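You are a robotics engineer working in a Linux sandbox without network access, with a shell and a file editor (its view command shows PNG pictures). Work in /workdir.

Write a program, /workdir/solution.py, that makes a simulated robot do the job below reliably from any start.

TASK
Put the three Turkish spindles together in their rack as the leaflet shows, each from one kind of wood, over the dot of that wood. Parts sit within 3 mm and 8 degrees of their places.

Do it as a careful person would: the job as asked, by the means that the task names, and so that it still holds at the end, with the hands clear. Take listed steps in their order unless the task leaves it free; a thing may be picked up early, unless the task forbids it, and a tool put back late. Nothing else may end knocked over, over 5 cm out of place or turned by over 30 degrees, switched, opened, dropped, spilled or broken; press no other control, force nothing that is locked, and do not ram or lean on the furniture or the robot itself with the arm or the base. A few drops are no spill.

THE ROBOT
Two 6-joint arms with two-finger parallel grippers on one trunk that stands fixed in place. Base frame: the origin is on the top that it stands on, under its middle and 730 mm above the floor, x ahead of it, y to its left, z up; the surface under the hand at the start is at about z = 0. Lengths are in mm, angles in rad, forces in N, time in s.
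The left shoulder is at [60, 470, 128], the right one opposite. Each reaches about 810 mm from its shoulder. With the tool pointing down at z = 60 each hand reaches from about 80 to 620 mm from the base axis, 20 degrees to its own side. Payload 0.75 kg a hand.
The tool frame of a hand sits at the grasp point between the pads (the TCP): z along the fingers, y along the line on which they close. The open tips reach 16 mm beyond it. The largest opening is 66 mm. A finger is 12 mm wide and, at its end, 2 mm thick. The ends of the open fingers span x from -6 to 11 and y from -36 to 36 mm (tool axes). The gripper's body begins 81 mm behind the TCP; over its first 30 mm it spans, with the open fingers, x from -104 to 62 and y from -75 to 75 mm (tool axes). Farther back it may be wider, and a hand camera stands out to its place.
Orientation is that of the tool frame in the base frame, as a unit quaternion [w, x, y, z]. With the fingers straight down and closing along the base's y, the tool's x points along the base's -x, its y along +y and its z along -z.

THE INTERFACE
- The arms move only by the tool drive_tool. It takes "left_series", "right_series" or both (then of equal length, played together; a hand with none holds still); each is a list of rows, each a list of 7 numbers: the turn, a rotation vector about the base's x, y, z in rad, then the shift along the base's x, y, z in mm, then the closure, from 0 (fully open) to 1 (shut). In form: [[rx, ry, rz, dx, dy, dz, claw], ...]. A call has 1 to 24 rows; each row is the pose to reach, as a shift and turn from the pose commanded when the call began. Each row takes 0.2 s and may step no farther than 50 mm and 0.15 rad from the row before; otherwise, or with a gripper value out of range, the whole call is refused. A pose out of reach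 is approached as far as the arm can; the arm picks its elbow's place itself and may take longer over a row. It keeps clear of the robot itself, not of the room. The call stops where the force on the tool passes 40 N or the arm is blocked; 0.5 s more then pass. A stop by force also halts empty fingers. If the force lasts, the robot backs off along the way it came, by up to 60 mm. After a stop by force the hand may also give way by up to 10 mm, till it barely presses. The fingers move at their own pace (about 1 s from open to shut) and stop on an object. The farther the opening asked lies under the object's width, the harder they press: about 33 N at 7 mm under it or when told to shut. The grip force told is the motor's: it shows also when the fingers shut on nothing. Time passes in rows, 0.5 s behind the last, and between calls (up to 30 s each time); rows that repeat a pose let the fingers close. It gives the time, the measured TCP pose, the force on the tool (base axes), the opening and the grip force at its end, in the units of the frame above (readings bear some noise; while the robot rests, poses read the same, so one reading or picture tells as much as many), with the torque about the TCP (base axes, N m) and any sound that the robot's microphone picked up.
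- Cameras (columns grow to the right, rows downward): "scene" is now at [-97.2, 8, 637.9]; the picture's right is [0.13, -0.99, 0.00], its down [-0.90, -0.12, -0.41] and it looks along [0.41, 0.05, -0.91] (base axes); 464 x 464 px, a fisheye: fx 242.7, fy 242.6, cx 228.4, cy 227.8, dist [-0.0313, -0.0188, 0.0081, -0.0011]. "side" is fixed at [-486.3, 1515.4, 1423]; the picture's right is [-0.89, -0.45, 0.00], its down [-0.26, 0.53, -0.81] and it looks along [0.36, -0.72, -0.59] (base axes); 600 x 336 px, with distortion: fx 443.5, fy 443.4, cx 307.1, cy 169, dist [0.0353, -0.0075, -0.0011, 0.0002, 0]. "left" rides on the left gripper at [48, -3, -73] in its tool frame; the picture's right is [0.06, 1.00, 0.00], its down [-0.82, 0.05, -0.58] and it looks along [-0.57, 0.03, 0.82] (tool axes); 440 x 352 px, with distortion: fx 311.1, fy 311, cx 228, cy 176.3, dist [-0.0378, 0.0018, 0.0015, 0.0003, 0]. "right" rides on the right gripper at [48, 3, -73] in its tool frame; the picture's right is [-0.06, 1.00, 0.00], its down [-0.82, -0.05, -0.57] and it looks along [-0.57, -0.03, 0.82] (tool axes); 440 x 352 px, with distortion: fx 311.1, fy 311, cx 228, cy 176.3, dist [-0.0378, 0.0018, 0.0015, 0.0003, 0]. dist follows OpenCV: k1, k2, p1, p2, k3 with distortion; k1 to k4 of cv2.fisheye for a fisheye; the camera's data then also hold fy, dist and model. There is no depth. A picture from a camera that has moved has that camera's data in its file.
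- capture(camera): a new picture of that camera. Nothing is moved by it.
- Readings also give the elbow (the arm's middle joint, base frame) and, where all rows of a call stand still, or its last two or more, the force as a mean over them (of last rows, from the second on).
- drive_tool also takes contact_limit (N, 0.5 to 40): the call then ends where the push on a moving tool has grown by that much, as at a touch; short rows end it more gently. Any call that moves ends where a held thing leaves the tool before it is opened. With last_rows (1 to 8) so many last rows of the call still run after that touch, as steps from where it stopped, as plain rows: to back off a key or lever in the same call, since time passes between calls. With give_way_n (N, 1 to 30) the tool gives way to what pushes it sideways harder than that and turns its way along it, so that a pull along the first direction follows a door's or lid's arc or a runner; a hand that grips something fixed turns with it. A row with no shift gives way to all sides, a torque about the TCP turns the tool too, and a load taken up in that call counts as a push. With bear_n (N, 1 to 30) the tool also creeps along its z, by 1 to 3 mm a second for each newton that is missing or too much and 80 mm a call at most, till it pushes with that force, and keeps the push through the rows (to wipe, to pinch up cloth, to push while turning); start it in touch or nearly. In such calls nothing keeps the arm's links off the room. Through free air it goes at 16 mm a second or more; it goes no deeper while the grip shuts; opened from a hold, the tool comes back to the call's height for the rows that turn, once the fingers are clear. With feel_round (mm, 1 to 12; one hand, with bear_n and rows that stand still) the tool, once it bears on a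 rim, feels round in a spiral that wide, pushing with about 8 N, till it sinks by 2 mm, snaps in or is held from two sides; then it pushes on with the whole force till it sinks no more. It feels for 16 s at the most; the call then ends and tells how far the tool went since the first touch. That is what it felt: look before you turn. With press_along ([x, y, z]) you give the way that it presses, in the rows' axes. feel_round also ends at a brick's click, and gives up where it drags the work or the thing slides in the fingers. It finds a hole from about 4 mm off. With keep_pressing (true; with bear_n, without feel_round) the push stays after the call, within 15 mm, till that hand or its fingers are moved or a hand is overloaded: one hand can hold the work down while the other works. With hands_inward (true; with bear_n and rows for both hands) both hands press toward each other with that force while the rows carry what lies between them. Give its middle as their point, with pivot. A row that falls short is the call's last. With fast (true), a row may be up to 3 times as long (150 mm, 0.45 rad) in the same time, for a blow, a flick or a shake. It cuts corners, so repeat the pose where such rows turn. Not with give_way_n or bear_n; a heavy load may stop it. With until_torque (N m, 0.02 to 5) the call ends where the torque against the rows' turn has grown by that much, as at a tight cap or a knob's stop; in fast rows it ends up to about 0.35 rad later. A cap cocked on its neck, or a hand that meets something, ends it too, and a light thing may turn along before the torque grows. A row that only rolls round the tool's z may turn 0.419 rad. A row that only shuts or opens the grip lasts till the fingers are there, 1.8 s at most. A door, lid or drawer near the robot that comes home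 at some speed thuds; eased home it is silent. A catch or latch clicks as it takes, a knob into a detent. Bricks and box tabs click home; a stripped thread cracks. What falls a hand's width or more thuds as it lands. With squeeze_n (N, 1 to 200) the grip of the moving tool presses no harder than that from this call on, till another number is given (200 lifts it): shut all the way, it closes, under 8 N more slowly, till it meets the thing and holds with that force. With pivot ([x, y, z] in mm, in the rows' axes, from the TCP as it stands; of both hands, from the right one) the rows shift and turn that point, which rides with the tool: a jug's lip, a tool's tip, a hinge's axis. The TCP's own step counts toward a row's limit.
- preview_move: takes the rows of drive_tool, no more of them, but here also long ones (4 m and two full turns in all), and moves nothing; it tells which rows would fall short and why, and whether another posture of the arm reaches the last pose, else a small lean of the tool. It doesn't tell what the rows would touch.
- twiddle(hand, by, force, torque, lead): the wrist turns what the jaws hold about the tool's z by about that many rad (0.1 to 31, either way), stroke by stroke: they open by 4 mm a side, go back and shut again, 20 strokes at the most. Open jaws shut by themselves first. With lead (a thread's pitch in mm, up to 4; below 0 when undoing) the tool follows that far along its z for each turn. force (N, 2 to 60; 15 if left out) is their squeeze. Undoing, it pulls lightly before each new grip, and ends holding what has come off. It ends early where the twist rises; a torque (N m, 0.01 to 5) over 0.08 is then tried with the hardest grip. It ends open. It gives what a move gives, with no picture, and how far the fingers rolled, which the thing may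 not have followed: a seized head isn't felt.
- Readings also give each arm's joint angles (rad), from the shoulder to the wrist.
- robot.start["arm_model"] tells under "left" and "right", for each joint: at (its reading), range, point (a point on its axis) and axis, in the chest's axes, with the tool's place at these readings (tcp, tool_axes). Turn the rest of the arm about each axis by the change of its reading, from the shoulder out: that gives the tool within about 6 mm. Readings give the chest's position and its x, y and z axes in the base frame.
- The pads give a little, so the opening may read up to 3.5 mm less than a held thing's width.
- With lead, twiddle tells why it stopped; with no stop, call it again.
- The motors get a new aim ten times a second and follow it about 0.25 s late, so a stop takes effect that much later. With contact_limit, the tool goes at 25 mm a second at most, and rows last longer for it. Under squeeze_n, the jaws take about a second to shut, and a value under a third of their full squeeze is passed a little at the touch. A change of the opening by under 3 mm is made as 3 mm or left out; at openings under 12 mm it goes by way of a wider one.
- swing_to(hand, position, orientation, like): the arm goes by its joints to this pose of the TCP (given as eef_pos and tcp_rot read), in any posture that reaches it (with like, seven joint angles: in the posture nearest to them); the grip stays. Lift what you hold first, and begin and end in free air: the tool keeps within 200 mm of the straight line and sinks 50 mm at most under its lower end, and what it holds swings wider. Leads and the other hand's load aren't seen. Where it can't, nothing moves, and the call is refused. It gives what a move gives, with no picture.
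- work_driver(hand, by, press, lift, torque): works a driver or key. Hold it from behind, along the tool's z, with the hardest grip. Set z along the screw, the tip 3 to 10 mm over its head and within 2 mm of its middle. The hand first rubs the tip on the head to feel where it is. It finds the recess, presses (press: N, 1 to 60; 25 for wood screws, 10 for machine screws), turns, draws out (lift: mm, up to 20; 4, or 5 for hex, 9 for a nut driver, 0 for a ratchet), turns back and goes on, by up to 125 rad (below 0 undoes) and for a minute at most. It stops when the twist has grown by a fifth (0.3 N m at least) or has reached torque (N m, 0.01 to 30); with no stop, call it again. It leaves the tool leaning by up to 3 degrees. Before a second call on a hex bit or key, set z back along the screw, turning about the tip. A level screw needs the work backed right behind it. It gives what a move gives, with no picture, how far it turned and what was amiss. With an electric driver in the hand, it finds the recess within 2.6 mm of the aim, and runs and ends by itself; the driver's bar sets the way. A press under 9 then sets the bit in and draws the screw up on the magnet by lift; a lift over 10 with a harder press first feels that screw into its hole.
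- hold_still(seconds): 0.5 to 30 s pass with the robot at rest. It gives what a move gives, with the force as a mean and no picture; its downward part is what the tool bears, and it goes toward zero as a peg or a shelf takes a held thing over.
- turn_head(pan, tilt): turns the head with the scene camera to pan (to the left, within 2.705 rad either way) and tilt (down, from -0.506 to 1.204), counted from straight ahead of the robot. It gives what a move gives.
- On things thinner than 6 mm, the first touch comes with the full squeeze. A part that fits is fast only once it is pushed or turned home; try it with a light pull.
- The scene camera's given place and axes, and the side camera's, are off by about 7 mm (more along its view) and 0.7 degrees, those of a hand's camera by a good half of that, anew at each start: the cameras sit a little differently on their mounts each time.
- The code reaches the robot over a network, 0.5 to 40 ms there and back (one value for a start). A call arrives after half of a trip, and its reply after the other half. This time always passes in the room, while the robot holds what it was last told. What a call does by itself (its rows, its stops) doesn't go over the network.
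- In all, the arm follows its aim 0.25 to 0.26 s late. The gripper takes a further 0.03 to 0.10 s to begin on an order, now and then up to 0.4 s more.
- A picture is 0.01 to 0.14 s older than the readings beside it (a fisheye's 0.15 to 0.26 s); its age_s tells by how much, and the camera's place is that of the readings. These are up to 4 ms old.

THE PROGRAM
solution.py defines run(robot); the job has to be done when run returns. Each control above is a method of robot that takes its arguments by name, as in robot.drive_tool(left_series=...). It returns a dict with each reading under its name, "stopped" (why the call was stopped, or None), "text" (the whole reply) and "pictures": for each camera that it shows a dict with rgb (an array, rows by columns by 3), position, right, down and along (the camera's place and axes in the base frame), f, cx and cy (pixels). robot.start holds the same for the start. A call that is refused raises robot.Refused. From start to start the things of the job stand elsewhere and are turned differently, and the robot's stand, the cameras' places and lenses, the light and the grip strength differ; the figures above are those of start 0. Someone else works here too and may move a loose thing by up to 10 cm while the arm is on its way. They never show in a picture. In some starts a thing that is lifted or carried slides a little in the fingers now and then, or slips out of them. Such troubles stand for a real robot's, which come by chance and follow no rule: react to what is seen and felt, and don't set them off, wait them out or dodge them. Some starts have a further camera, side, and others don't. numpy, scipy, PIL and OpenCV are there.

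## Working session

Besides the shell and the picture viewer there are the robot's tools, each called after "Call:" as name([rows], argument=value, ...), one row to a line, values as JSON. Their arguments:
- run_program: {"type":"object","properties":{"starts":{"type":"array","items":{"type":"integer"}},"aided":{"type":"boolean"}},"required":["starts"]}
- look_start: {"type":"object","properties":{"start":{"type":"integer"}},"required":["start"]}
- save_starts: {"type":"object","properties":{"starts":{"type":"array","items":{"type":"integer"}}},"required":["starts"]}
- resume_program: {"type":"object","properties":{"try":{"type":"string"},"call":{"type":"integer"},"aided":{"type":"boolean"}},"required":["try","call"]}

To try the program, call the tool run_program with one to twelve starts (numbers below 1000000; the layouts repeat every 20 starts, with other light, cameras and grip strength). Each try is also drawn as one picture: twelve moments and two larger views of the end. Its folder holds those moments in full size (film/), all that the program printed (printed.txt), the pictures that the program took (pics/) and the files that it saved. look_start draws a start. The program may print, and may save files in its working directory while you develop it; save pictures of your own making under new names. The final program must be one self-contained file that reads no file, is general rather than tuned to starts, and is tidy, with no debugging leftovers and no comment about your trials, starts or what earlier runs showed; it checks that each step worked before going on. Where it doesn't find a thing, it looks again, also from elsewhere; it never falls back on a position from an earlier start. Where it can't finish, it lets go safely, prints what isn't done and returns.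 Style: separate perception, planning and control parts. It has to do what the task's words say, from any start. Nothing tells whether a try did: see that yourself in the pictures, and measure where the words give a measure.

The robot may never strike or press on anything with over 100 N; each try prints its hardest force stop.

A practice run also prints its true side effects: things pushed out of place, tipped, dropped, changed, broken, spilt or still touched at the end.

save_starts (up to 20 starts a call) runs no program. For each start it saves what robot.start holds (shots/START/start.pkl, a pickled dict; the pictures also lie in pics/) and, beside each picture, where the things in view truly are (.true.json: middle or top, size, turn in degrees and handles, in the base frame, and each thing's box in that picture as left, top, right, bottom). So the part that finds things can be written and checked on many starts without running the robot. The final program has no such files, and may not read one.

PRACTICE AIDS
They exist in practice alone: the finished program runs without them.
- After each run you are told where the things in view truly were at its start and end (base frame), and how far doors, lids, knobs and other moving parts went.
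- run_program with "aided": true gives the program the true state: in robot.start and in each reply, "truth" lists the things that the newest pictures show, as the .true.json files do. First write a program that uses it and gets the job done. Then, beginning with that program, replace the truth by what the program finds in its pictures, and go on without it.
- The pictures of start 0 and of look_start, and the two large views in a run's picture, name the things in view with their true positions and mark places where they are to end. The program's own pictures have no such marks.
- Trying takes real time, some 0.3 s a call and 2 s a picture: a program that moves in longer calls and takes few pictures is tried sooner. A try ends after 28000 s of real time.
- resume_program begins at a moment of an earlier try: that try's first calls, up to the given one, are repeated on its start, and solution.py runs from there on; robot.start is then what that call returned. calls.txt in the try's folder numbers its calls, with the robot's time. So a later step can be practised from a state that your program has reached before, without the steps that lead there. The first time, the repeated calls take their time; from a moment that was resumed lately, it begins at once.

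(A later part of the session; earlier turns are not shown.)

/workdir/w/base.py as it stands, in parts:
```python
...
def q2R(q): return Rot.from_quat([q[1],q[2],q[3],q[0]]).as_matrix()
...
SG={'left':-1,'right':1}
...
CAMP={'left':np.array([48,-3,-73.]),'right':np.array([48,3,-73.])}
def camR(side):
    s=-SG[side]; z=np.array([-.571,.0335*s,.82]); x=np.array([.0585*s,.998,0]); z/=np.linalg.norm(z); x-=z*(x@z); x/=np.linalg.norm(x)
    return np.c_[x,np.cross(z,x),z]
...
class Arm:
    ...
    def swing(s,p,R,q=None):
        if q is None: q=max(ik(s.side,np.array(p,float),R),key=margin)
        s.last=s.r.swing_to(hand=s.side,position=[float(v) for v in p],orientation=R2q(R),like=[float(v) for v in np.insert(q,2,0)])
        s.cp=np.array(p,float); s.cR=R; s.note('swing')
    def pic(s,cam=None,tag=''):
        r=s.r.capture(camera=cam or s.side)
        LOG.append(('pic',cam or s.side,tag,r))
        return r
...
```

View /workdir/w/a.png

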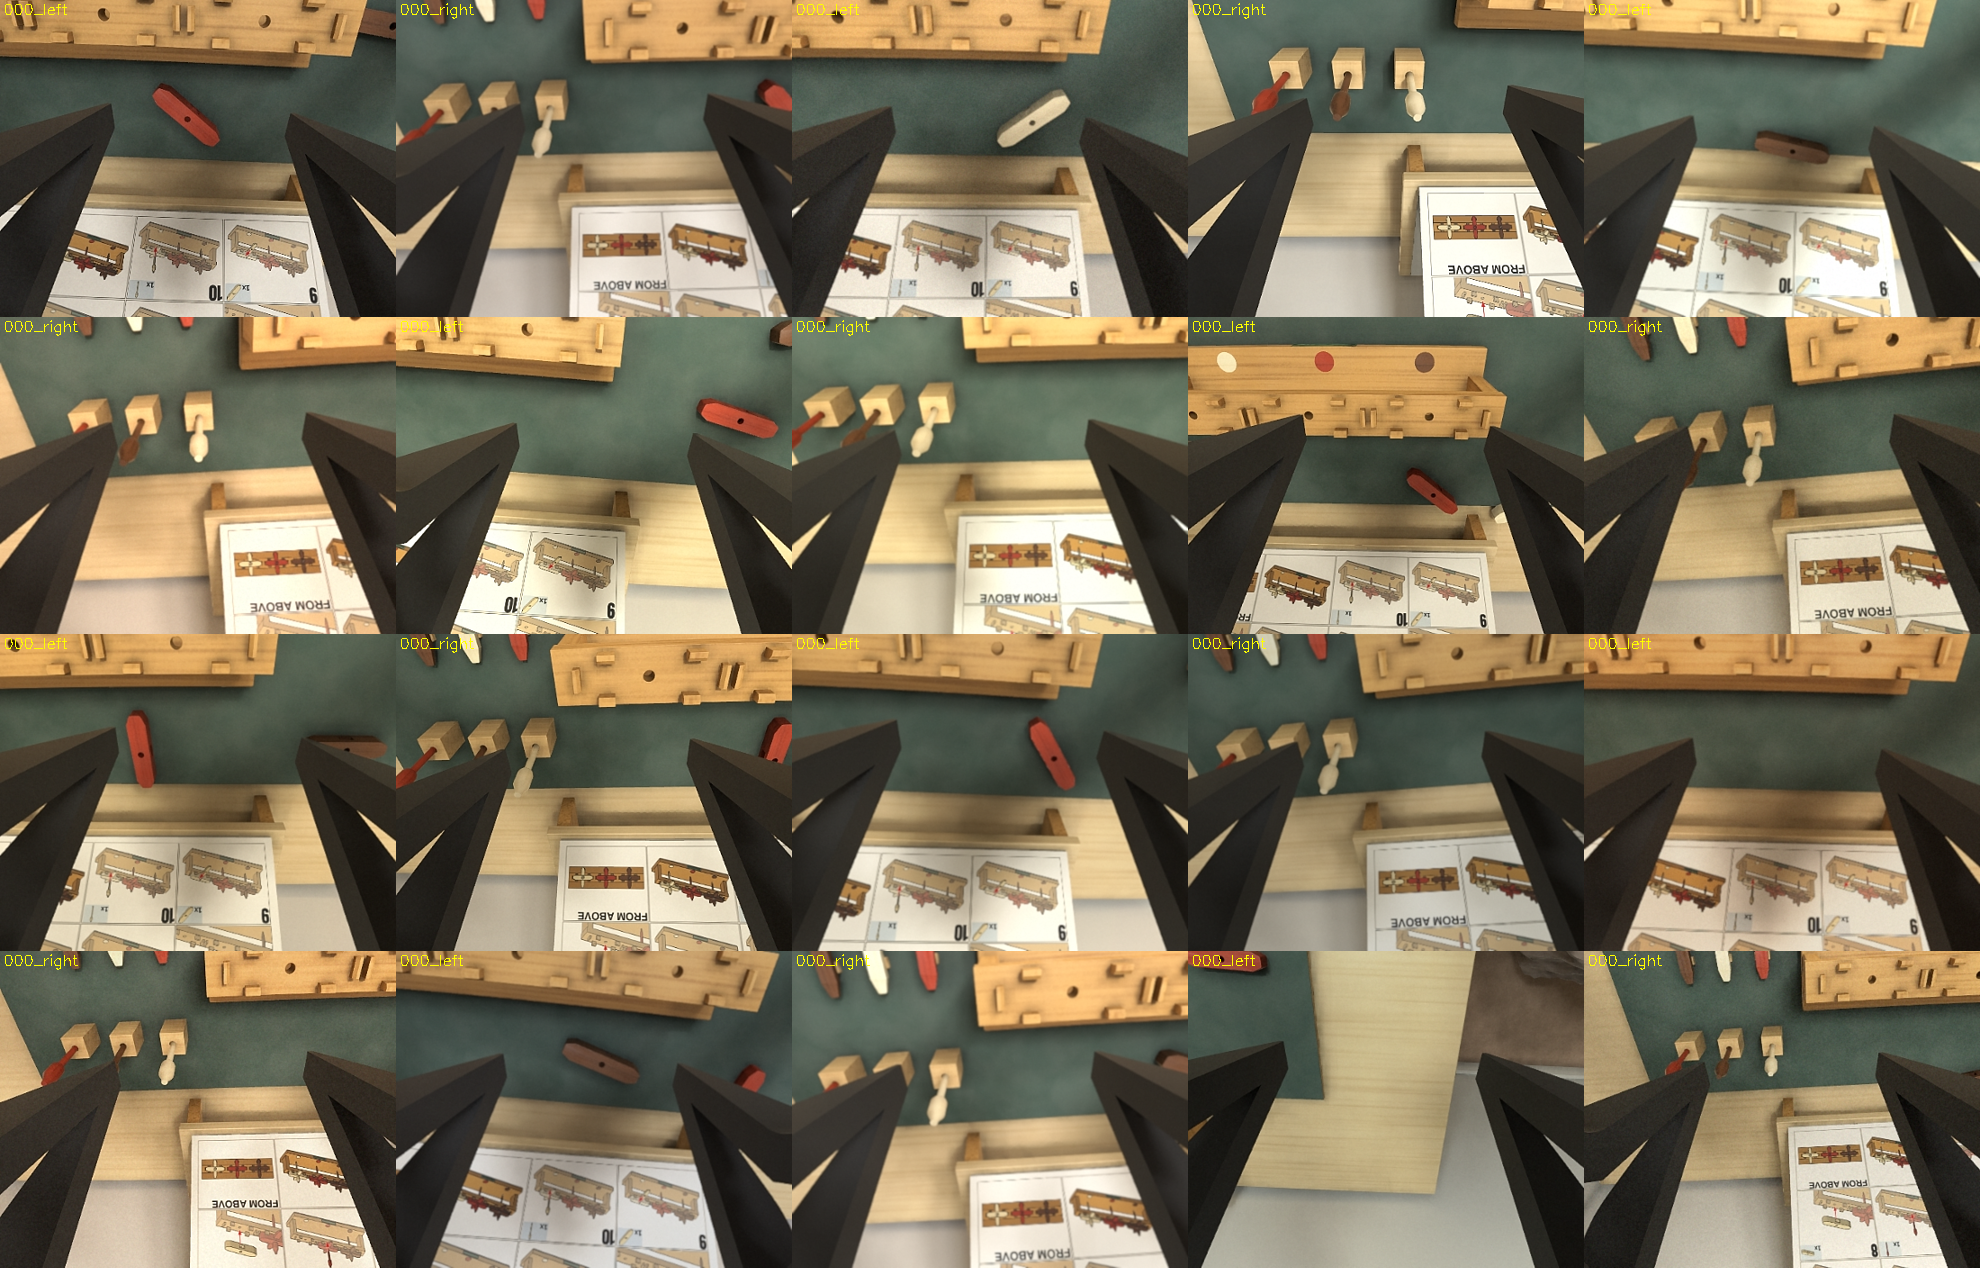

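```bash
cd /workdir; cat > w/vis0.py <<'E'
import numpy as np, cv2, math
from base import *
def T_(R=None,p=None):
    T=np.eye(4)
    if R is not None: T[:3,:3]=R
    if p is not None: T[:3,3]=p
    return T
def inv(T): return T_(T[:3,:3].T,-T[:3,:3].T@T[:3,3])
def tw(v): return T_(cv2.Rodrigues(np.array(v[:3],float))[0],v[3:])
def ap(T,P): return P@T[:3,:3].T+T[:3,3]
def unit(v): return v/np.linalg.norm(v,axis=-1,keepdims=True)
def skew(v): return np.array([[0,-v[2],v[1]],[v[2],0,-v[0]],[-v[1],v[0],0.]])
def adj(T):
    R=T[:3,:3]; A=np.zeros((6,6)); A[:3,:3]=A[3:,3:]=R; A[3:,:3]=skew(T[:3,3])@R; return A
class Shape:
    def __init__(s): s.solids=[]; s.e=np.zeros((0,13)); s.profile=None
    def line(s,a,b,n1,n2,step):
        L=np.linalg.norm(b-a); n=max(1,round(L/step+0.123)); t=(np.arange(n)[:,None]+.5)/n
        s.e=np.vstack([s.e,np.c_[a+t*(b-a),np.tile(np.r_[(b-a)/L,n1,n2,L/n],(n,1))]])
    def ring(s,c,r,nz,n=16):
        a=np.arange(n)*2*np.pi/n; d=np.c_[np.cos(a),np.sin(a),0*a]
        s.e=np.vstack([s.e,np.c_[np.array(c)+r*d,np.cross([0,0,1],d),np.tile([0,0,nz,0,0,nz,4*np.pi*r/n],(n,1))]])
    def loft(s,sec,step=None):
        sec=np.array(sec,float); m,n,_=sec.shape; c=sec.mean((0,1)); nx=np.roll(sec,-1,1)
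        def out(N,p): N=unit(N); return N*np.sign(((p-c)*N).sum(-1,keepdims=True))
        side=out(np.cross(nx[1:]-sec[:-1],sec[1:]-nx[:-1]),sec[:-1])
        cap=out(np.cross(sec,nx).sum(1)[[0,-1]],sec[[0,-1],0])
        N=np.vstack([side.reshape(-1,3),cap]); P=np.vstack([sec[:-1].reshape(-1,3),sec[[0,-1],0]])
        s.solids.append((N,(N*P).sum(1),sec.reshape(-1,3)))
        if step:
            band=np.concatenate([np.tile(cap[0],(1,n,1)),side,np.tile(cap[1],(1,n,1))])
            for i in range(m):
                for j in range(n):
                    if band[i,j]@band[i+1,j]<0.9: s.line(sec[i,j],nx[i,j],band[i,j],band[i+1,j],step)
                    if i<m-1 and side[i,j]@side[i,j-1]<0.95: s.line(sec[i,j],sec[i+1,j],side[i,j],side[i,j-1],step)
    def box(s,x,y,z,step=None):
        s.loft([[(x[0],y[0],h),(x[1],y[0],h),(x[1],y[1],h),(x[0],y[1],h)] for h in z],step)
    def edges(s,eye):
        e=s.e; v=eye-e[:,:3]; d=np.linalg.norm(v,axis=1)
        e=e[np.maximum((v*e[:,6:9]).sum(1),(v*e[:,9:12]).sum(1))>0.04*d]
        if s.profile is not None:
            z,r,sl,ds=s.profile.T; rho=math.hypot(eye[0],eye[1]); c=(r+sl*(eye[2]-z))/rho; ok=abs(c)<0.95
            for sg in (1,-1):
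                a=math.atan2(eye[1],eye[0])+sg*np.arccos(c[ok]); d=np.c_[np.cos(a),np.sin(a),0*a]
                P=d*r[ok,None]; P[:,2]=z[ok]; t=d*sl[ok,None]; t[:,2]=1
                e=np.vstack([e,np.c_[P,unit(t),d,d,ds[ok]]])
        return e
    def hides(s,eye,P,grow=-0.25):
        out=np.zeros(len(P),bool); D=P-eye
        for N,o,_ in s.solids:
            den=D@N.T; t=(o+grow-N@eye)/np.where(abs(den)<1e-9,1e-9,den)
            out|=np.maximum(np.where(den<=-1e-9,t,0).max(1),0)<np.where(den>-1e-9,t,1).min(1).clip(None,1)
        return out
RP=dict(W=20,L=180,T=106,th=15,B=23,b0=7,pit=112,dx=-34,dr=11,pw=19.5,pi=163.3,po=178.6,gi=11.8,go=17,g0=24,g1=36,gh=8,H=117,hr=3.8,ei=49,eo=53,ew=8,eh=8,eH=116,bw=50,bl=180)
def rack(p=RP):
    g=type('o',(),p); s=Shape()
    s.box((-g.bw,g.bw),(-g.bl,g.bl),(g.b0,g.B),6); s.box((-g.W,g.W),(-g.L,g.L),(g.T-g.th,g.T),4)
    for k in (1,-1): s.box((-g.pw,g.pw),(k*g.pi,k*g.po),(g.B,g.T-g.th),5)
    for y in (g.pit,0,-g.pit):
        s.ring((0,y,g.T),g.hr,1); s.ring((g.dx,y,g.B),g.dr,1,24)
        for k in (1,-1):
            for j in (1,-1):
                s.loft([[(k*a,y+j*b,h) for a,h in ((g.gi,g.T),(g.go,g.T),(g.go,g.H),(g.gi,g.T+g.gh))] for b in (g.g0,g.g1)],3)
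            s.loft([[(b,y+k*a,h) for a,h in ((g.ei,g.T),(g.eo,g.T),(g.eo,g.eH),(g.ei,g.T+g.eh))] for b in (-g.ew,g.ew)],3)
    return s
KP=dict(l=48,w=11,h=10,c=36,e=5,sw=8.6,sh=4.6,hr=3.7)
def thick(p=KP):
    g=type('o',(),p); s=Shape()
    o=[(g.l,g.e),(g.c,g.w),(-g.c,g.w),(-g.l,g.e)]; o+=[(-x,-y) for x,y in o]
    s.loft([[(x,y,z) for x,y in o] for z in (-g.h,g.h)],2)
    for k in (1,-1):
        s.ring((0,0,k*g.h),g.hr,k); c=np.array([(a*g.sw,k*g.w,b*g.sh) for a,b in ((1,1),(1,-1),(-1,-1),(-1,1))])
        for i in range(4): s.line(c[i],c[i-1],(0,k,0),(0,k,0),2)
    return s
NP=dict(l=48,w=8,h=4,c=34,ew=4,eh=2,hr=3.7)
def thin(p=NP):
    g=type('o',(),p); s=Shape()
    s.loft([[(x,w,h),(x,-w,h),(x,-w,-h),(x,w,-h)] for x,w,h in ((-g.l,g.ew,g.eh),(-g.c,g.w,g.h),(g.c,g.w,g.h),(g.l,g.ew,g.eh))],2)
    for k in (1,-1): s.ring((0,0,k*g.h),g.hr,k)
    return s
SP=dict(rt=1,zt=-53,r=3.2,z0=27,r0=5.5,z1=32,R=7.5,z2=48,r3=3.5,z3=58,r4=3)
def shaft(p=SP):
    g=type('o',(),p); s=Shape(); a=np.arange(12)*np.pi/6; pr=[]
    for seg in ([(-63,g.rt),(g.zt,g.r),(g.z0,g.r)],[(g.z0,g.r0),(g.z1,g.R),(g.z2,g.R),(g.z3,g.r3)],[(g.z3,g.r3),(63,g.r4)]):
        s.loft([np.c_[r*np.cos(a),r*np.sin(a),z+0*a] for z,r in seg])
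        for (z0,r0),(z1,r1) in zip(seg,seg[1:]):
            n=round((z1-z0)/2+.123)
            for t in (np.arange(n)+.5)/n: pr.append((z0+t*(z1-z0),r0+t*(r1-r0),(r1-r0)/(z1-z0),(z1-z0)/n))
    s.profile=np.array(pr)
    s.ring((0,0,63),g.r4,1,10); 
    return s
FP=dict(xa=6,xb=-6,ya=0.5,yb=0,t=2,xc=-30,yc=1,xd=20,yd=22,zd=-45)
def fingers(w,p=FP):
    g=type('o',(),p); s=Shape()
    for k in (1,-1):
        f=lambda x,y,z:np.array([x,k*(y+w/2),z],float)
        A,A2,B,C,D=f(g.xa,g.ya,16),f(g.xa,g.ya+g.t,16),f(g.xb,g.yb,16),f(g.xc,g.yc,-45),f(g.xd,g.yd,g.zd)
        for a,b in ((A,B),(B,C),(A2,D)): s.line(a,b,(0.5,0,-.8),(1,0,0),1.5)
    return s
class View:
    def __init__(s,pic):
        s.rgb=pic['rgb']; s.pic=pic; s.f=np.array([pic['f'],pic['fy']]); s.c=np.array([pic['cx'],pic['cy']]); s.k=np.array(pic['dist']); s.fish=pic['model']=='fisheye'
        s.T=T_(Rot.from_matrix(np.c_[pic['right'],pic['down'],pic['along']]).as_matrix(),pic['position'])
        im=s.rgb.astype(np.float32); s.h,s.w=im.shape[:2]
        s.op=cv2.GaussianBlur(im@np.float32([[.35,.9,.3],[.45,-.9,.3],[.2,0,-.6]]),(0,0),0.7)
        s.lum=cv2.GaussianBlur(s.op[...,0],(0,0),3)+25
        s.mask=np.zeros((s.h,s.w),np.uint8)
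    def proj(s,P):
        x=P[...,:2]/np.maximum(P[...,2:],1e-3); r2=(x*x).sum(-1,keepdims=True); k=s.k
        if s.fish:
            r=np.sqrt(r2)+1e-9; t=np.arctan(r); t2=t*t; x=x*t*(1+t2*(k[0]+t2*(k[1]+t2*(k[2]+t2*k[3]))))/r
        else:
            r2=np.minimum(r2,2); x=x*(1+r2*(k[0]+r2*(k[1]+r2*k[4])))+2*x*(x@k[[3,2]])[...,None]+r2*k[[3,2]]
        return x*s.f+s.c
    def inside(s,u,m=3):
        ok=(u[:,0]>m)&(u[:,1]>m)&(u[:,0]<s.w-1-m)&(u[:,1]<s.h-1-m); i=np.where(ok[:,None],u,0).round().astype(int)
        return ok&(s.mask[i[:,1],i[:,0]]==0)
    def cand(s,u,n,reach):
        d=np.arange(-reach-1.5,reach+1.6,0.5); t=np.c_[-n[:,1],n[:,0]]
        g=0
        for o in (-1.3,0,1.3):
            m=(u[:,None]+d[:,None]*n[:,None]+o*t[:,None]).astype(np.float32)
            g=g+cv2.remap(s.op,m,None,cv2.INTER_LINEAR,borderMode=cv2.BORDER_REPLICATE)/3
        r=np.linalg.norm(g[:,4:]-g[:,:-4],axis=2)/2; d=d[2:-2]
        i=u.round().astype(int); r=r/s.lum[i[:,1],i[:,0],None]
        a,b,c=r[:,:-2],r[:,1:-1],r[:,2:]; pk=(b>a)&(b>=c)
        D=d[1:-1]+0.25*(a-c)/np.minimum(a-2*b+c,-1e-6)*pk
        m=(u[:,None]+D[...,None]*n[:,None]).astype(np.float32); free=cv2.remap(s.mask,m,None,cv2.INTER_NEAREST)==0
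        return D,np.where(pk&free,b**2/(b**2+0.035**2)*(b>0.012),0)
    def oriented(s):
        if not hasattr(s,'dt'):
            b=cv2.GaussianBlur(s.op,(0,0),0.8); gx=cv2.Sobel(b,cv2.CV_32F,1,0)/8; gy=cv2.Sobel(b,cv2.CV_32F,0,1)/8
            xx,yy,xy=(gx*gx).sum(2),(gy*gy).sum(2),(gx*gy).sum(2); a=0.5*np.arctan2(2*xy,xx-yy); m=np.sqrt(xx+yy)/s.lum
            e=cv2.Canny(np.int16(m*np.cos(a)*1000),np.int16(m*np.sin(a)*1000),18,35,L2gradient=True)>0; e&=s.mask==0
            s.dt=np.stack([cv2.distanceTransform(np.uint8(~(e&(abs(np.cos(a-k*np.pi/12))>0.965))),cv2.DIST_L2,3) for k in range(12)])
        return s.dt
def samples(view,shape,T,occ):
    """T: shape->camera; occ: [(shape,T)]"""
    e=shape.edges(inv(T)[:3,3]); P=ap(T,e[:,:3]); u=view.proj(P); ok=(P[:,2]>15)&view.inside(u); idx=np.nonzero(ok)[0]
    for sh_,To in occ:
        Ti=inv(To); idx=idx[~sh_.hides(Ti[:3,3],ap(Ti,P[idx]))]
    e,P,u=e[idx],P[idx],u[idx]
    t=(view.proj(P+0.1*e[:,3:6]@T[:3,:3].T)-u)*10; l=np.linalg.norm(t,axis=1)+1e-9
    n=np.c_[-t[:,1],t[:,0]]/l[:,None]
    G=np.stack([(view.proj(P+0.1*T[:3,k])-u)*10 for k in range(3)],2)   # N,2,3
    J=np.concatenate([np.cross(e[:,None,:3],G),G],2)
    return e,u,n,np.minimum(l*e[:,12]/5,1),J,idx
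def fit(items,x0=None,sched=(3,2,1.4,1,0.8,0.7),occ=()):
    """items: (view,shape,T,A): pose = T @ tw(A x)"""
    x=np.zeros(items[0][3].shape[1]) if x0 is None else x0.copy()
    for sig in sched:
        Ts=[T@tw(A@x) for _,_,T,A in items]; dat=[]
        for (v,sh_,_,A),T in zip(items,Ts):
            e,u,n,w,J,idx=samples(v,sh_,T,[(b[1],Tb) for b,Tb in zip(items,Ts) if b[0] is v]+list(occ))
            if len(u)==0: dat.append(None); continue
            D,S=v.cand(u,n,math.ceil(2.5*sig+1)); dat.append((np.einsum('ni,nij->nj',n,J)@A,D,S,w,u,n,e,idx))
        dx=np.zeros_like(x)
        for it in range(4):
            H=np.eye(len(x)); g=-x.copy(); out=[]
            for d in dat:
                if d is None: out.append(None); continue
                J,D,S,w=d[:4]; k=S*np.exp(-(D-(J@dx)[:,None])**2/(2*sig*sig)); K=k.sum(1); m=(k*D).sum(1)/(K+1e-9); W=w*K/(K+0.15)
                H+=J.T@(J*W[:,None])/sig**2; g+=J.T@(W*m)/sig**2; out.append((W,m,K,w,*d[4:]))
            dx=np.linalg.solve(H,g)
        x+=dx
    score=sum((o[3]*np.log(1+o[2]/0.15)).sum() for o in out if o)
    return dict(x=x,H=H,score=score,out=out,T=[T@tw(A@x) for _,_,T,A in items],sup=[o[0].sum()/o[3].sum() if o else 0 for o in out])
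def search(items,n=4000,keep=4,occ=(),seed=0):
    rng=np.random.default_rng(seed); dat=[]; Ts=[i[2] for i in items]
    for v,sh_,T,A in items:
        e,u,nn,w,J,_=samples(v,sh_,T,[(b[1],b[2]) for b in items if b[0] is v]+list(occ))
        if len(u)==0: continue
        i=rng.choice(len(u),min(len(u),160),False,w/w.sum())
        dat.append((v,u[i],np.round(np.arctan2(nn[i,1],nn[i,0])/np.pi*12).astype(int)%12,(J[i]@A).reshape(-1,A.shape[1]),w.sum()/len(i)))
    m=items[0][3].shape[1]
    if not dat: return None
    def score(X,sig):
        sc=-0.5*(X*X).sum(1)
        for v,u,b,J,w in dat:
            U=(u+(X@J.T).reshape(len(X),-1,2)+.5).astype(int); a=U[...,0].clip(0,v.w-1); c=U[...,1].clip(0,v.h-1)
            s_=np.exp(-0.5*(v.oriented()[b,c,a]/sig)**2); s_[(a!=U[...,0])|(c!=U[...,1])|(v.mask[c,a]>0)]=0.2
            sc+=w*s_.sum(1)
        return sc
    Q=sum(J.T@J for *_,J,w in dat)/sum(len(d[1]) for d in dat); lam,V=np.linalg.eigh(Q); lam=np.sqrt(np.maximum(lam,1e-9))
    X=rng.normal(size=(n,m))*1.1; X[0]=0
    for sig,k in ((5,60),(3.5,30),(2.5,12),(2,keep)):
        sc=score(X,sig); pick=[]; Y=(X@V)*lam
        for _ in range(k):
            i=sc.argmax(); pick.append(i); sc[np.linalg.norm(Y-Y[i],axis=1)<1.2*sig]=-1e9
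        B=X[pick]
        if sig>2: X=np.vstack([B,np.repeat(B,n//3//k,0)+(rng.normal(size=(n//3//k*k,m))*np.minimum(0.7*sig/lam,0.5))@V.T])
    fs=[fit(items,b,(2.5,1.7,1.2),occ) for b in B]
    b=max(fs,key=lambda f:f['score']-0.5*f['x']@f['x'])
    return fit(items,b['x'],(1.2,0.9,0.7,0.7),occ)
def draw(view,r,s=2,im=None):
    if im is None: im=cv2.resize(view.rgb[...,::-1],None,fx=s,fy=s,interpolation=cv2.INTER_CUBIC)
    for o in r['out']:
        if o is None: continue
        for W,w,u in zip(o[0],o[3],o[4]):
            cv2.circle(im,tuple(np.int32(((u+.5)*s-.5)*16)),12,(0,255,0) if W/w>0.5 else (255,0,255),-1,cv2.LINE_AA,4)
    return im
def grid(ims,cols):
    ims=list(ims)
    while len(ims)%cols: ims.append(ims[0]*0)
    return np.vstack([np.hstack(ims[i:i+cols]) for i in range(0,len(ims),cols)])
E
cat > w/fing2.py <<'E'
import sys; sys.path.insert(0,'w')
from vis0 import *
from scipy.optimize import least_squares
d=pickle.load(open('shots/0/start.pkl','rb')); v=View(d['pictures']['left'])
obs=[(66,[(173,161),(178,200),(0,206),(40,493)],[(453,176),(444,211),(616,237),(528,493)]),
(45.9,[(216,163),(218,202),(0,226),(111,493)],[(412,173),(404,210),(616,256),(472,493)]),
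(25.8,[(258,165),(259,203),(18,255),(176,493)],[(370,171),(364,207),(596,279),(416,493)]),
(12.9,[(286,166),(286,204),(70,255),(220,493)],[(343,169),(338,207),(553,277),(379,493)]),
(0,[(313,167),None,(135,257),(268,493)],[(313,167),None,(494,274),(329,493)])]
C=T_(camR('left'),CAMP['left'])
def res(x):
    T=inv(C@tw(x[:6])); A=x[6:9];B=x[9:12];D=np.r_[x[12:14],-35];Cc=np.r_[x[14:16],-35]; r=list(x[:3]/0.006)+list(x[3:6]/2)+[(A[2]-16)/1,(B[2]-16)/1]
    for w,l,rr in obs:
        for k,o in ((-1,l),(1,rr)):
            U=v.proj(ap(T,np.array([A,B,D,Cc])*[1,k,1]+[0,k*w/2,0])); o=[None if q is None else np.array(q)/1.4-.5 for q in o]
            r+=list(U[0]-o[0]); 
            if o[1] is not None: r+=list(U[1]-o[1])
            for a,b,q in ((U[0],U[2],o[2]),(U[1],U[3],o[3])):
                t=unit(b-a); r.append(0.5*(t[0]*(q-a)[1]-t[1]*(q-a)[0]))
    return r
s=least_squares(res,np.r_[np.zeros(6),6,0,16,-6,0,16,15,20,-30,0]); print(s.x.round(2),s.fun.round(1))
E
python3 w/fing2.py
```

```text
[ -0.    -0.    -0.     2.42   2.57  -3.44   4.97   0.08  16.71  -4.96
  -0.05  16.36  17.06  19.9  -19.42   4.56] [-0.3 -0.8 -0.4  1.2  1.3 -1.7  0.7  0.4 -0.8 -0.5 -0.4 -1.  -0.6  2.2
  0.2 -0.2  0.   1.2  0.2  3.2 -0.7 -0.4  0.3 -1.   0.2  0.8 -0.5  0.2
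  0.   0.3 -0.8  1.6  0.2 -0.2  0.3 -0.2 -1.5  1.2 -0.7 -0.1 -0.2  0.9
 -0.1 -0.5 -0.1  0.1 -0.2  0.1 -0.1  0.7 -1.   0.2 -0.2 -0.1 -1.5 -1.7
  0.3  0.5 -1.1 -1.4  0.8  0.5 -0.7  1.5]
```

```bash
cd /workdir; cat >> w/vis0.py <<'E'
def refine(build,p,data,fixed=(),iters=5,sd=2.0,first=True,verbose=True):
    """data: list of lists of [view,args,T,A] sharing x"""
    p=dict(p); K=[k for k in p if k not in fixed]; xs=[None]*len(data)
    for it in range(iters):
        H=np.eye(len(K))/sd**2; g=np.zeros(len(K)); cache={}; rs=[]
        def get(args,k=None):
            if (args,k) not in cache: cache[args,k]=build(*args,p={**p,k:p[k]+1e-4} if k else p)
            return cache[args,k]
        for di,grp in enumerate(data):
            items=[(v,get(a),T,A) for v,a,T,A in grp]
            r=search(items) if (xs[di] is None and first) else fit(items,xs[di],(2,1.4,1,0.7) if it<iters-2 else (1,0.7,0.7))
            rs.append(r)
            if r is None: continue
            xs[di]=r['x']; m=len(r['x']); Hx=np.eye(m); gx=-r['x']; Hxp=np.zeros((m,len(K)))
            for (v,a,_,A),T in zip(grp,r['T']):
                sh_=get(a); e,u,n,w,J,idx=samples(v,sh_,T,[(sh_,T)]); eye=inv(T)[:3,3]
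                if len(u)<5: continue
                sig=1.2 if it<iters-2 else 0.8
                D,S=v.cand(u,n,4); k=S*np.exp(-D**2/(2*sig*sig)); Ks=k.sum(1); mm=(k*D).sum(1)/(Ks+1e-9); W=w*Ks/(Ks+.15)
                Jn=np.einsum('ni,nij->nj',n,J); Jx=Jn@A; Jp=np.zeros((len(u),len(K))); n0=len(sh_.edges(eye))
                for j,kk in enumerate(K):
                    e2=get(a,kk).edges(eye)
                    if len(e2)==n0: Jp[:,j]=((e2[idx,:3]-e[:,:3])*Jn[:,3:]).sum(1)/1e-4
                Hx+=Jx.T@(Jx*W[:,None]); gx+=Jx.T@(W*mm); Hxp+=Jx.T@(Jp*W[:,None]); H+=Jp.T@(Jp*W[:,None]); g+=Jp.T@(W*mm)
            H-=Hxp.T@np.linalg.solve(Hx,Hxp); g-=Hxp.T@np.linalg.solve(Hx,gx)
        dp=np.linalg.solve(H,g)
        for k,d in zip(K,dp): p[k]+=float(d)
        if verbose: print({k:round(p[k],2) for k in K})
    print('sd',dict(zip(K,np.sqrt(np.diag(np.linalg.inv(H))).round(2).tolist())))
    return p,rs
E
sed -i 's/^FP=.*/FP=dict(xa=5,xb=-5,ya=0,yb=0,t=1.2,xc=-22.2,yc=5.5,xd=19.4,yd=24,zd=-45)/' w/vis0.py
cat > w/fing3.py <<'E'
import sys; sys.path.insert(0,'w')
from vis0 import *
data=[]
A=np.diag([.006]*3+[2.5]*3)
def item(v,side,w):
    C=T_(camR(side),CAMP[side]); return [v,(w,),inv(C),adj(C)@A]
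for s in range(20):
    d=pickle.load(open(f'shots/{s}/start.pkl','rb'))
    for side in ('left','right'): data.append([item(View(d['pictures'][side]),side,66.)])
L=pickle.load(open('runs/005_start0/log.pkl','rb'))
data[0]+=[item(View(e[3]['pictures']['left']),'left',L[i-1][4]['left_width']) for i,e in enumerate(L) if e[0]=='pic' and e[2]=='finger'][:4]
t=time.time()
p,rs=refine(fingers,FP,data,fixed=('zd',),iters=5); print(time.time()-t)
X=np.array([A@r['x'] for r in rs]); print(X[::2].mean(0).round(4),X[::2].std(0).round(4)); print(X[1::2].mean(0).round(4),X[1::2].std(0).round(4)); print(X[:,3:].round(1).T); print([round(r['sup'][0],2) for r in rs])
ims=[draw(data[0][k][0],dict(out=[rs[0]['out'][k]]),1.5) for k in (2,3,4)]+[draw(d[0][0],r,1.5) for d,r in list(zip(data,rs))[1:4]]
cv2.imwrite('w/a.png',grid(ims,3))
E
python3 w/fing3.py
```

```text
{'xa': 7.89, 'xb': -1.29, 'ya': -0.15, 'yb': -0.15, 't': 2.16, 'xc': -23.54, 'yc': 6.04, 'xd': 20.07, 'yd': 27.65}
{'xa': 8.7, 'xb': -0.73, 'ya': -0.28, 'yb': -0.26, 't': 2.82, 'xc': -24.0, 'yc': 6.36, 'xd': 20.7, 'yd': 29.06}
{'xa': 9.02, 'xb': -0.74, 'ya': -0.27, 'yb': -0.24, 't': 2.36, 'xc': -24.08, 'yc': 6.42, 'xd': 20.86, 'yd': 29.12}
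{'xa': 9.06, 'xb': -0.77, 'ya': -0.25, 'yb': -0.23, 't': 2.21, 'xc': -24.0, 'yc': 6.39, 'xd': 20.84, 'yd': 29.11}
{'xa': 9.08, 'xb': -0.78, 'ya': -0.24, 'yb': -0.22, 't': 2.12, 'xc': -24.01, 'yc': 6.39, 'xd': 20.82, 'yd': 29.16}
sd {'xa': 0.4, 'xb': 0.39, 'ya': 0.08, 'yb': 0.06, 't': 0.46, 'xc': 0.41, 'yc': 0.09, 'xd': 0.41, 'yd': 0.55}
4.620038986206055
[ 3.0000e-04 -2.8000e-03  4.0000e-04 -1.5861e+00 -8.3230e-01  2.2293e+00] [4.1000e-03 4.3000e-03 4.5000e-03 1.8993e+00 3.5995e+00 5.3776e+00]
[ 1.3000e-03  2.0000e-03  0.0000e+00  6.4080e-01 -2.7125e+00  2.5967e+00] [2.7000e-03 4.7000e-03 4.7000e-03 1.8715e+00 4.0917e+00 4.0280e+00]
[[ -1.5   4.4  -3.    4.8  -1.7   1.    0.8  -1.8  -0.    0.6   0.6  -0.6
    1.2  -1.   -0.9   1.7  -3.9  -0.2  -3.2   1.4  -2.2   0.8  -1.9  -0.3
   -5.6   3.6  -5.4  -0.1   0.2   0.2  -0.8   1.3  -3.   -0.5   0.2  -2.6
   -0.7   1.3  -0.9  -0.9]
 [  0.2  -2.2  -0.6  -4.4   5.   -0.6   1.4  -2.   -3.   -4.1  -5.5  -3.6
   -2.4  -0.3   1.6  -5.1  -0.7   1.4  -1.7  -3.1   7.7   2.3  -0.4   4.5
   -3.5  -7.2  -2.1   1.4  -6.1  -7.7   2.4  -2.1   1.2 -11.4  -8.2  -6.6
   -2.4   3.8   0.5  -7.5]
 [  6.4   1.7   2.3  -2.8   5.4  -1.7   8.    2.4   4.4  -1.8   5.5   8.5
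   -7.6   1.7   1.2   5.9   9.3  -1.4  -3.6  11.9  -9.6   5.   -1.7   9.4
    7.9   1.3  -1.7  -1.6  -4.5   0.2   2.    2.8   8.7   5.4   3.7   4.6
    7.3  -1.6   1.    1.9]]
[np.float64(0.86), np.float64(0.82), np.float64(0.53), np.float64(0.54), np.float64(0.86), np.float64(0.86), np.float64(0.86), np.float64(0.53), np.float64(0.63), np.float64(0.59), np.float64(0.55), np.float64(0.56), np.float64(0.85), np.float64(0.85), np.float64(0.86), np.float64(0.57), np.float64(0.86), np.float64(0.85), np.float64(0.87), np.float64(0.59), np.float64(0.86), np.float64(0.85), np.float64(0.86), np.float64(0.86), np.float64(0.53), np.float64(0.61), np.float64(0.55), np.float64(0.87), np.float64(0.57), np.float64(0.58), np.float64(0.86), np.float64(0.86), np.float64(0.86), np.float64(0.55), np.float64(0.57), np.float64(0.56), np.float64(0.54), np.float64(0.85), np.float64(0.86), np.float64(0.62)]
```

View /workdir/w/a.png

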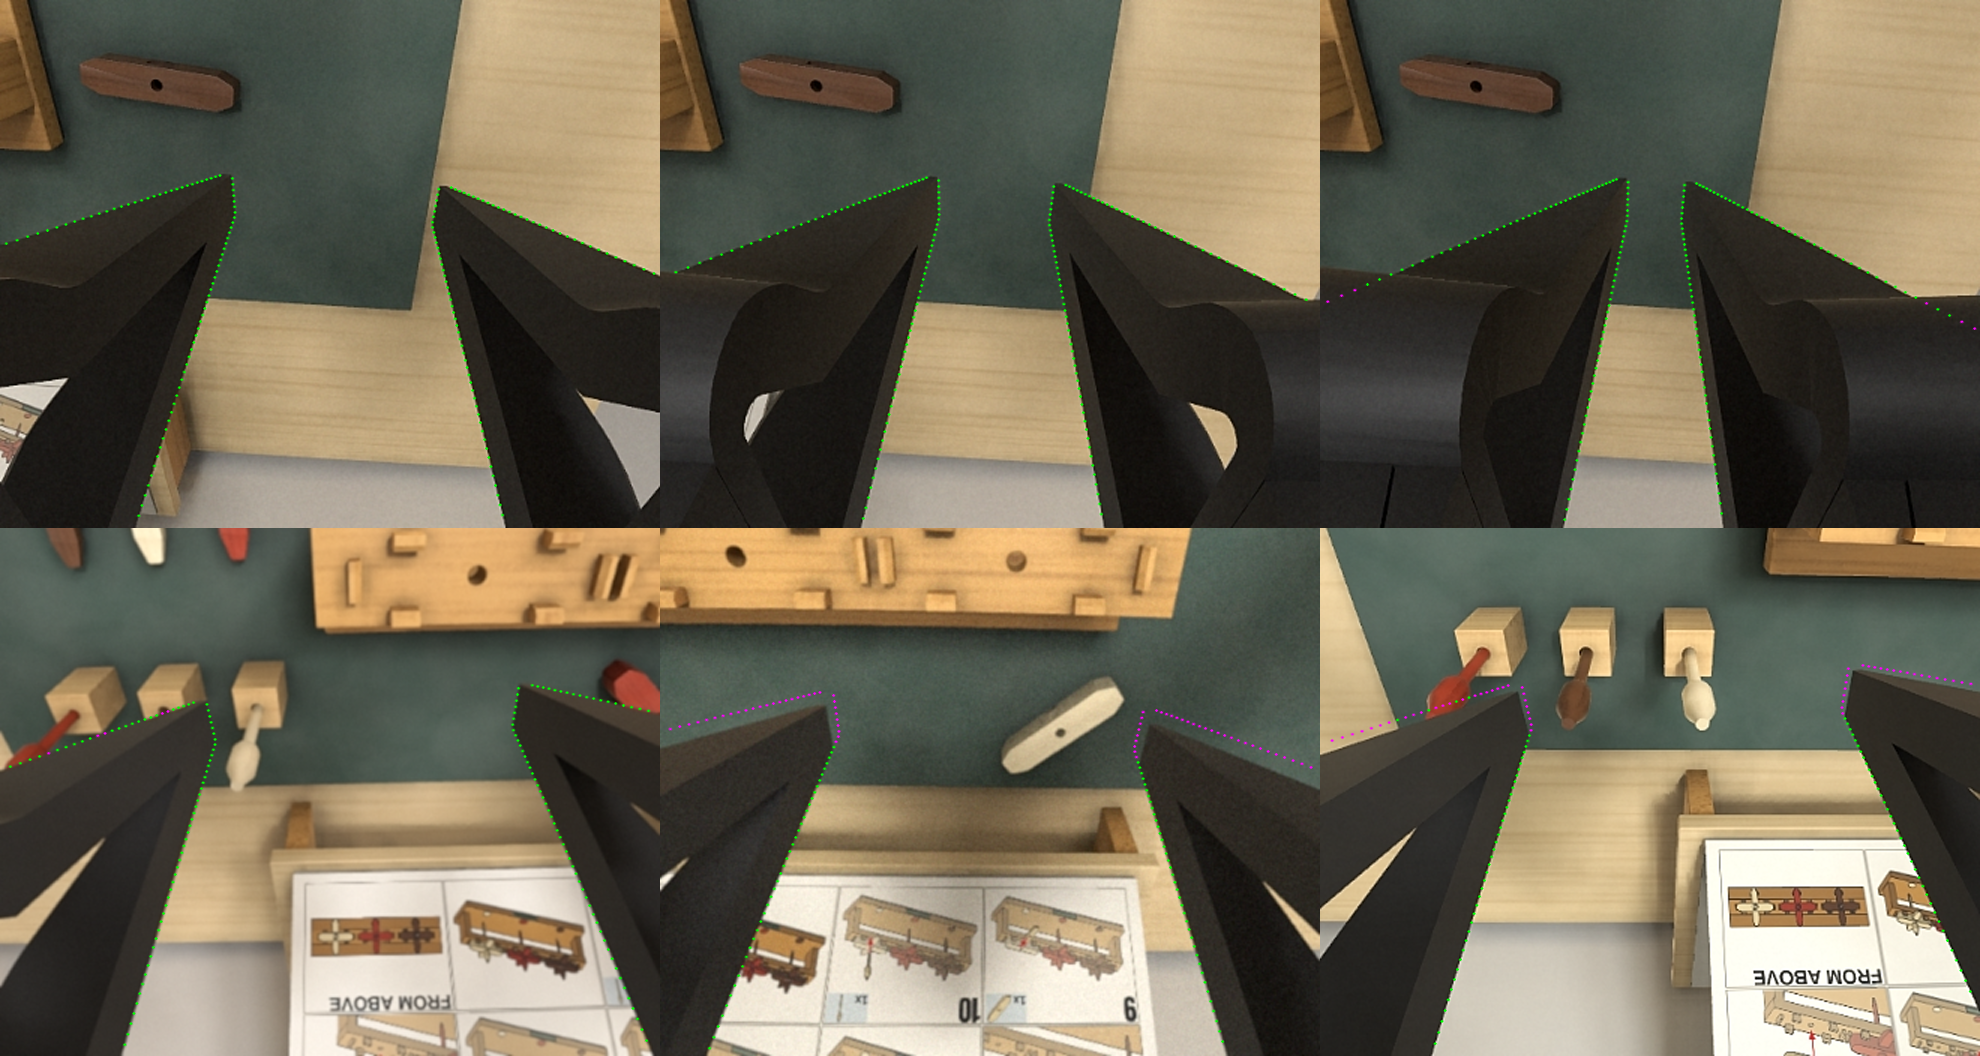

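```bash
cd /workdir; sed -i 's/^FP=.*/FP=dict(xa=9,xb=-0.8,ya=-0.2,yb=-0.2,t=2,xc=-24,yc=6.4,xd=20.8,yd=29,zd=-45)/' w/vis0.py; python3 w/fing3.py | sed 's/np.float64//g'
```

```text
{'xa': 8.46, 'xb': -1.39, 'ya': -0.04, 'yb': -0.08, 't': 2.06, 'xc': -24.07, 'yc': 6.26, 'xd': 20.34, 'yd': 28.8}
{'xa': 8.4, 'xb': -1.45, 'ya': -0.03, 'yb': -0.08, 't': 2.08, 'xc': -24.15, 'yc': 6.26, 'xd': 20.27, 'yd': 28.81}
{'xa': 8.39, 'xb': -1.47, 'ya': -0.04, 'yb': -0.08, 't': 2.1, 'xc': -24.16, 'yc': 6.26, 'xd': 20.26, 'yd': 28.81}
{'xa': 8.39, 'xb': -1.45, 'ya': -0.03, 'yb': -0.08, 't': 2.12, 'xc': -24.14, 'yc': 6.26, 'xd': 20.3, 'yd': 28.68}
{'xa': 8.39, 'xb': -1.45, 'ya': -0.03, 'yb': -0.08, 't': 2.1, 'xc': -24.13, 'yc': 6.26, 'xd': 20.3, 'yd': 28.69}
sd {'xa': 0.4, 'xb': 0.39, 'ya': 0.07, 'yb': 0.06, 't': 0.45, 'xc': 0.41, 'yc': 0.09, 'xd': 0.4, 'yd': 0.55}
4.461413860321045
[-2.0000e-04 -3.8000e-03  1.0000e-03 -1.5046e+00 -1.7200e-02  9.4830e-01] [4.2000e-03 3.3000e-03 3.6000e-03 1.9281e+00 2.3410e+00 5.2672e+00]
[ 8.0000e-04  4.2000e-03 -1.6000e-03  4.0580e-01 -1.0182e+00  3.2130e-01] [2.8000e-03 3.9000e-03 4.9000e-03 1.7957e+00 2.5526e+00 4.1212e+00]
[[-1.5  4.3 -2.3  4.  -1.7  1.   0.8 -1.6  1.4  0.7  0.4 -1.6  1.2 -1.
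  -0.9  2.2 -3.8 -0.2 -3.1  0.3 -4.2  0.7 -1.8 -0.3 -5.4  2.6 -4.3 -0.2
   0.  -0.7 -0.8  1.3 -3.  -1.3  0.6 -2.4 -0.9  1.3 -0.9 -1.1]
 [-0.5 -2.9  2.3 -3.3  4.3 -1.3  0.7  1.  -1.4  0.6 -3.3  0.6 -3.1 -1.
   0.9  0.7 -1.4  0.7 -2.4 -1.6  6.3  1.6 -1.1  3.7  0.9 -4.6  0.1  0.7
  -2.7 -4.2  1.7 -2.8  0.4 -5.7 -1.4 -2.1 -0.4  3.2 -0.2 -3.9]
 [ 6.6  1.8 -1.4 -4.3  5.6 -1.6  8.2 -1.2  2.1 -6.9  2.7  3.4 -7.5  1.9
   1.3 -0.4  9.5 -1.2 -3.4  9.7 -6.5  5.2 -1.5  9.6  2.7 -1.9 -4.5 -1.5
  -8.3 -3.8  2.1  3.   8.8 -0.9 -3.5 -0.6  4.6 -1.5  1.1 -2.3]]
[(0.86), (0.82), (0.86), (0.86), (0.86), (0.86), (0.86), (0.85), (0.85), (0.85), (0.86), (0.86), (0.85), (0.84), (0.86), (0.85), (0.86), (0.85), (0.87), (0.86), (0.57), (0.85), (0.86), (0.85), (0.86), (0.86), (0.87), (0.87), (0.84), (0.85), (0.85), (0.86), (0.86), (0.84), (0.85), (0.86), (0.86), (0.85), (0.86), (0.86)]
```

```bash
cd /workdir; sed -i 's/^FP=.*/FP=dict(xa=8.4,xb=-1.45,ya=0,yb=-0.05,t=2.1,xc=-24.15,yc=6.25,xd=20.3,yd=28.7,zd=-45)/' w/vis0.py
cat >> w/vis0.py <<'E'
MOUNT=np.diag([.0045]*3+[2,2.5,4.5])
def calib(v,side,w):
    C=T_(camR(side),CAMP[side]); r=search([(v,fingers(w),inv(C),adj(C)@MOUNT)],n=8000)
    return inv(r['T'][0]),r
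def maskfing(v,C,w):
    v.mask[:]=0
    o=np.array([(-31.6,8.3,-65),(-1.45,0,16),(8.4,0,16),(8.4,2.1,16),(17.3,22,-29.5),(17.3,90,-29.5),(-31.6,140,-65)])
    o=np.concatenate([np.linspace(a,b,10) for a,b in zip(o,np.roll(o,-1,0))])
    for k in (1,-1):
        u=v.proj(ap(inv(C),(o+[0,w/2,0])*[1,k,1])); cv2.fillPoly(v.mask,[np.int32(u.round())],1)
    v.mask=cv2.dilate(v.mask,cv2.getStructuringElement(cv2.MORPH_ELLIPSE,(7,7)))
def loadrun(name,s=None):
    """-> list of dict(view,side,tool,q,w,tag,truth,C)"""
    L=pickle.load(open(f'runs/{name}/log.pkl','rb')); s=int(name.split('start')[1])
    import json
    from PIL import Image
    C={}
    for side in SG:
        j=json.load(open(f'runs/{name}/pics/000_{side}.json')); j['rgb']=np.array(Image.open(f'runs/{name}/pics/000_{side}.png').convert('RGB')); C[side]=calib(View(j),side,66.)[0]
    out=[]; last=None
    for e in L:
        if e[0]!='pic': last=e[4]; continue
        side=e[1]; v=View(e[3]['pictures'][side])
        if side not in SG: out.append(dict(v=v,side=side,tag=e[2],truth=e[3].get('truth'))); continue
        w=last[side+'_width']; maskfing(v,C[side],w)
        out.append(dict(v=v,side=side,tag=e[2],C=C[side],w=w,tool=T_(q2R(last[side+'_tcp_rot']),last[side+'_eef_pos']),q=np.delete(last[side+'_joint angles'],2),truth=e[3].get('truth'),r=last))
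    return out
def camprior(T,rot=0.04,tr=6,back=100):
    """A for object with pose T (in camera); camera turning about a point behind it"""
    return adj(inv(T)@T_(p=[0,0,-back]))@np.diag([rot]*3+[tr]*3)
E
cat > w/rk.py <<'E'
import sys; sys.path.insert(0,'w')
from vis0 import *
D=[d for d in loadrun('005_start0') if d['tag']=='rack']+[d for d in loadrun('006_start0') if d['tag']=='grip'][:1]
data=[]
for d in D:
    T=inv(d['tool']@d['C'])@T_(p=[315,20,9]); data.append([[d['v'],(),T,camprior(T)]])
t=time.time()
p,rs=refine(rack,RP,data,fixed=('bl','H'),iters=6); print(time.time()-t)
print([round(r['sup'][0],2) for r in rs])
cv2.imwrite('w/a.png',grid([draw(d[0][0],r,1.5) for d,r in zip(data,rs)][:9],3))
E
python3 w/rk.py | tail -5 | sed 's/np.float64//g'
```

```text
{'W': 19.99, 'L': 180.03, 'T': 105.84, 'th': 15.74, 'B': 24.42, 'b0': 7.96, 'pit': 112.1, 'dx': -33.91, 'dr': 11.05, 'pw': 19.91, 'pi': 162.5, 'po': 177.89, 'gi': 11.41, 'go': 17.37, 'g0': 24.06, 'g1': 35.98, 'gh': 8.72, 'hr': 3.96, 'ei': 48.63, 'eo': 53.51, 'ew': 7.86, 'eh': 5.54, 'eH': 113.88, 'bw': 49.79}
{'W': 19.98, 'L': 180.03, 'T': 105.85, 'th': 15.74, 'B': 24.43, 'b0': 7.98, 'pit': 112.11, 'dx': -33.91, 'dr': 11.05, 'pw': 19.96, 'pi': 162.51, 'po': 177.88, 'gi': 11.41, 'go': 17.36, 'g0': 24.06, 'g1': 35.98, 'gh': 8.72, 'hr': 3.96, 'ei': 48.61, 'eo': 53.51, 'ew': 7.86, 'eh': 5.57, 'eH': 113.87, 'bw': 49.79}
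sd {'W': 0.03, 'L': 0.16, 'T': 0.11, 'th': 0.12, 'B': 0.2, 'b0': 0.33, 'pit': 0.1, 'dx': 0.1, 'dr': 0.06, 'pw': 0.15, 'pi': 0.15, 'po': 0.17, 'gi': 0.04, 'go': 0.04, 'g0': 0.05, 'g1': 0.06, 'gh': 0.12, 'hr': 0.05, 'ei': 0.07, 'eo': 0.08, 'ew': 0.06, 'eh': 0.15, 'eH': 0.17, 'bw': 0.06}
3.515815496444702
[(0.75), (0.74), (0.76), (0.77), (0.82), (0.81), (0.75), (0.74)]
```

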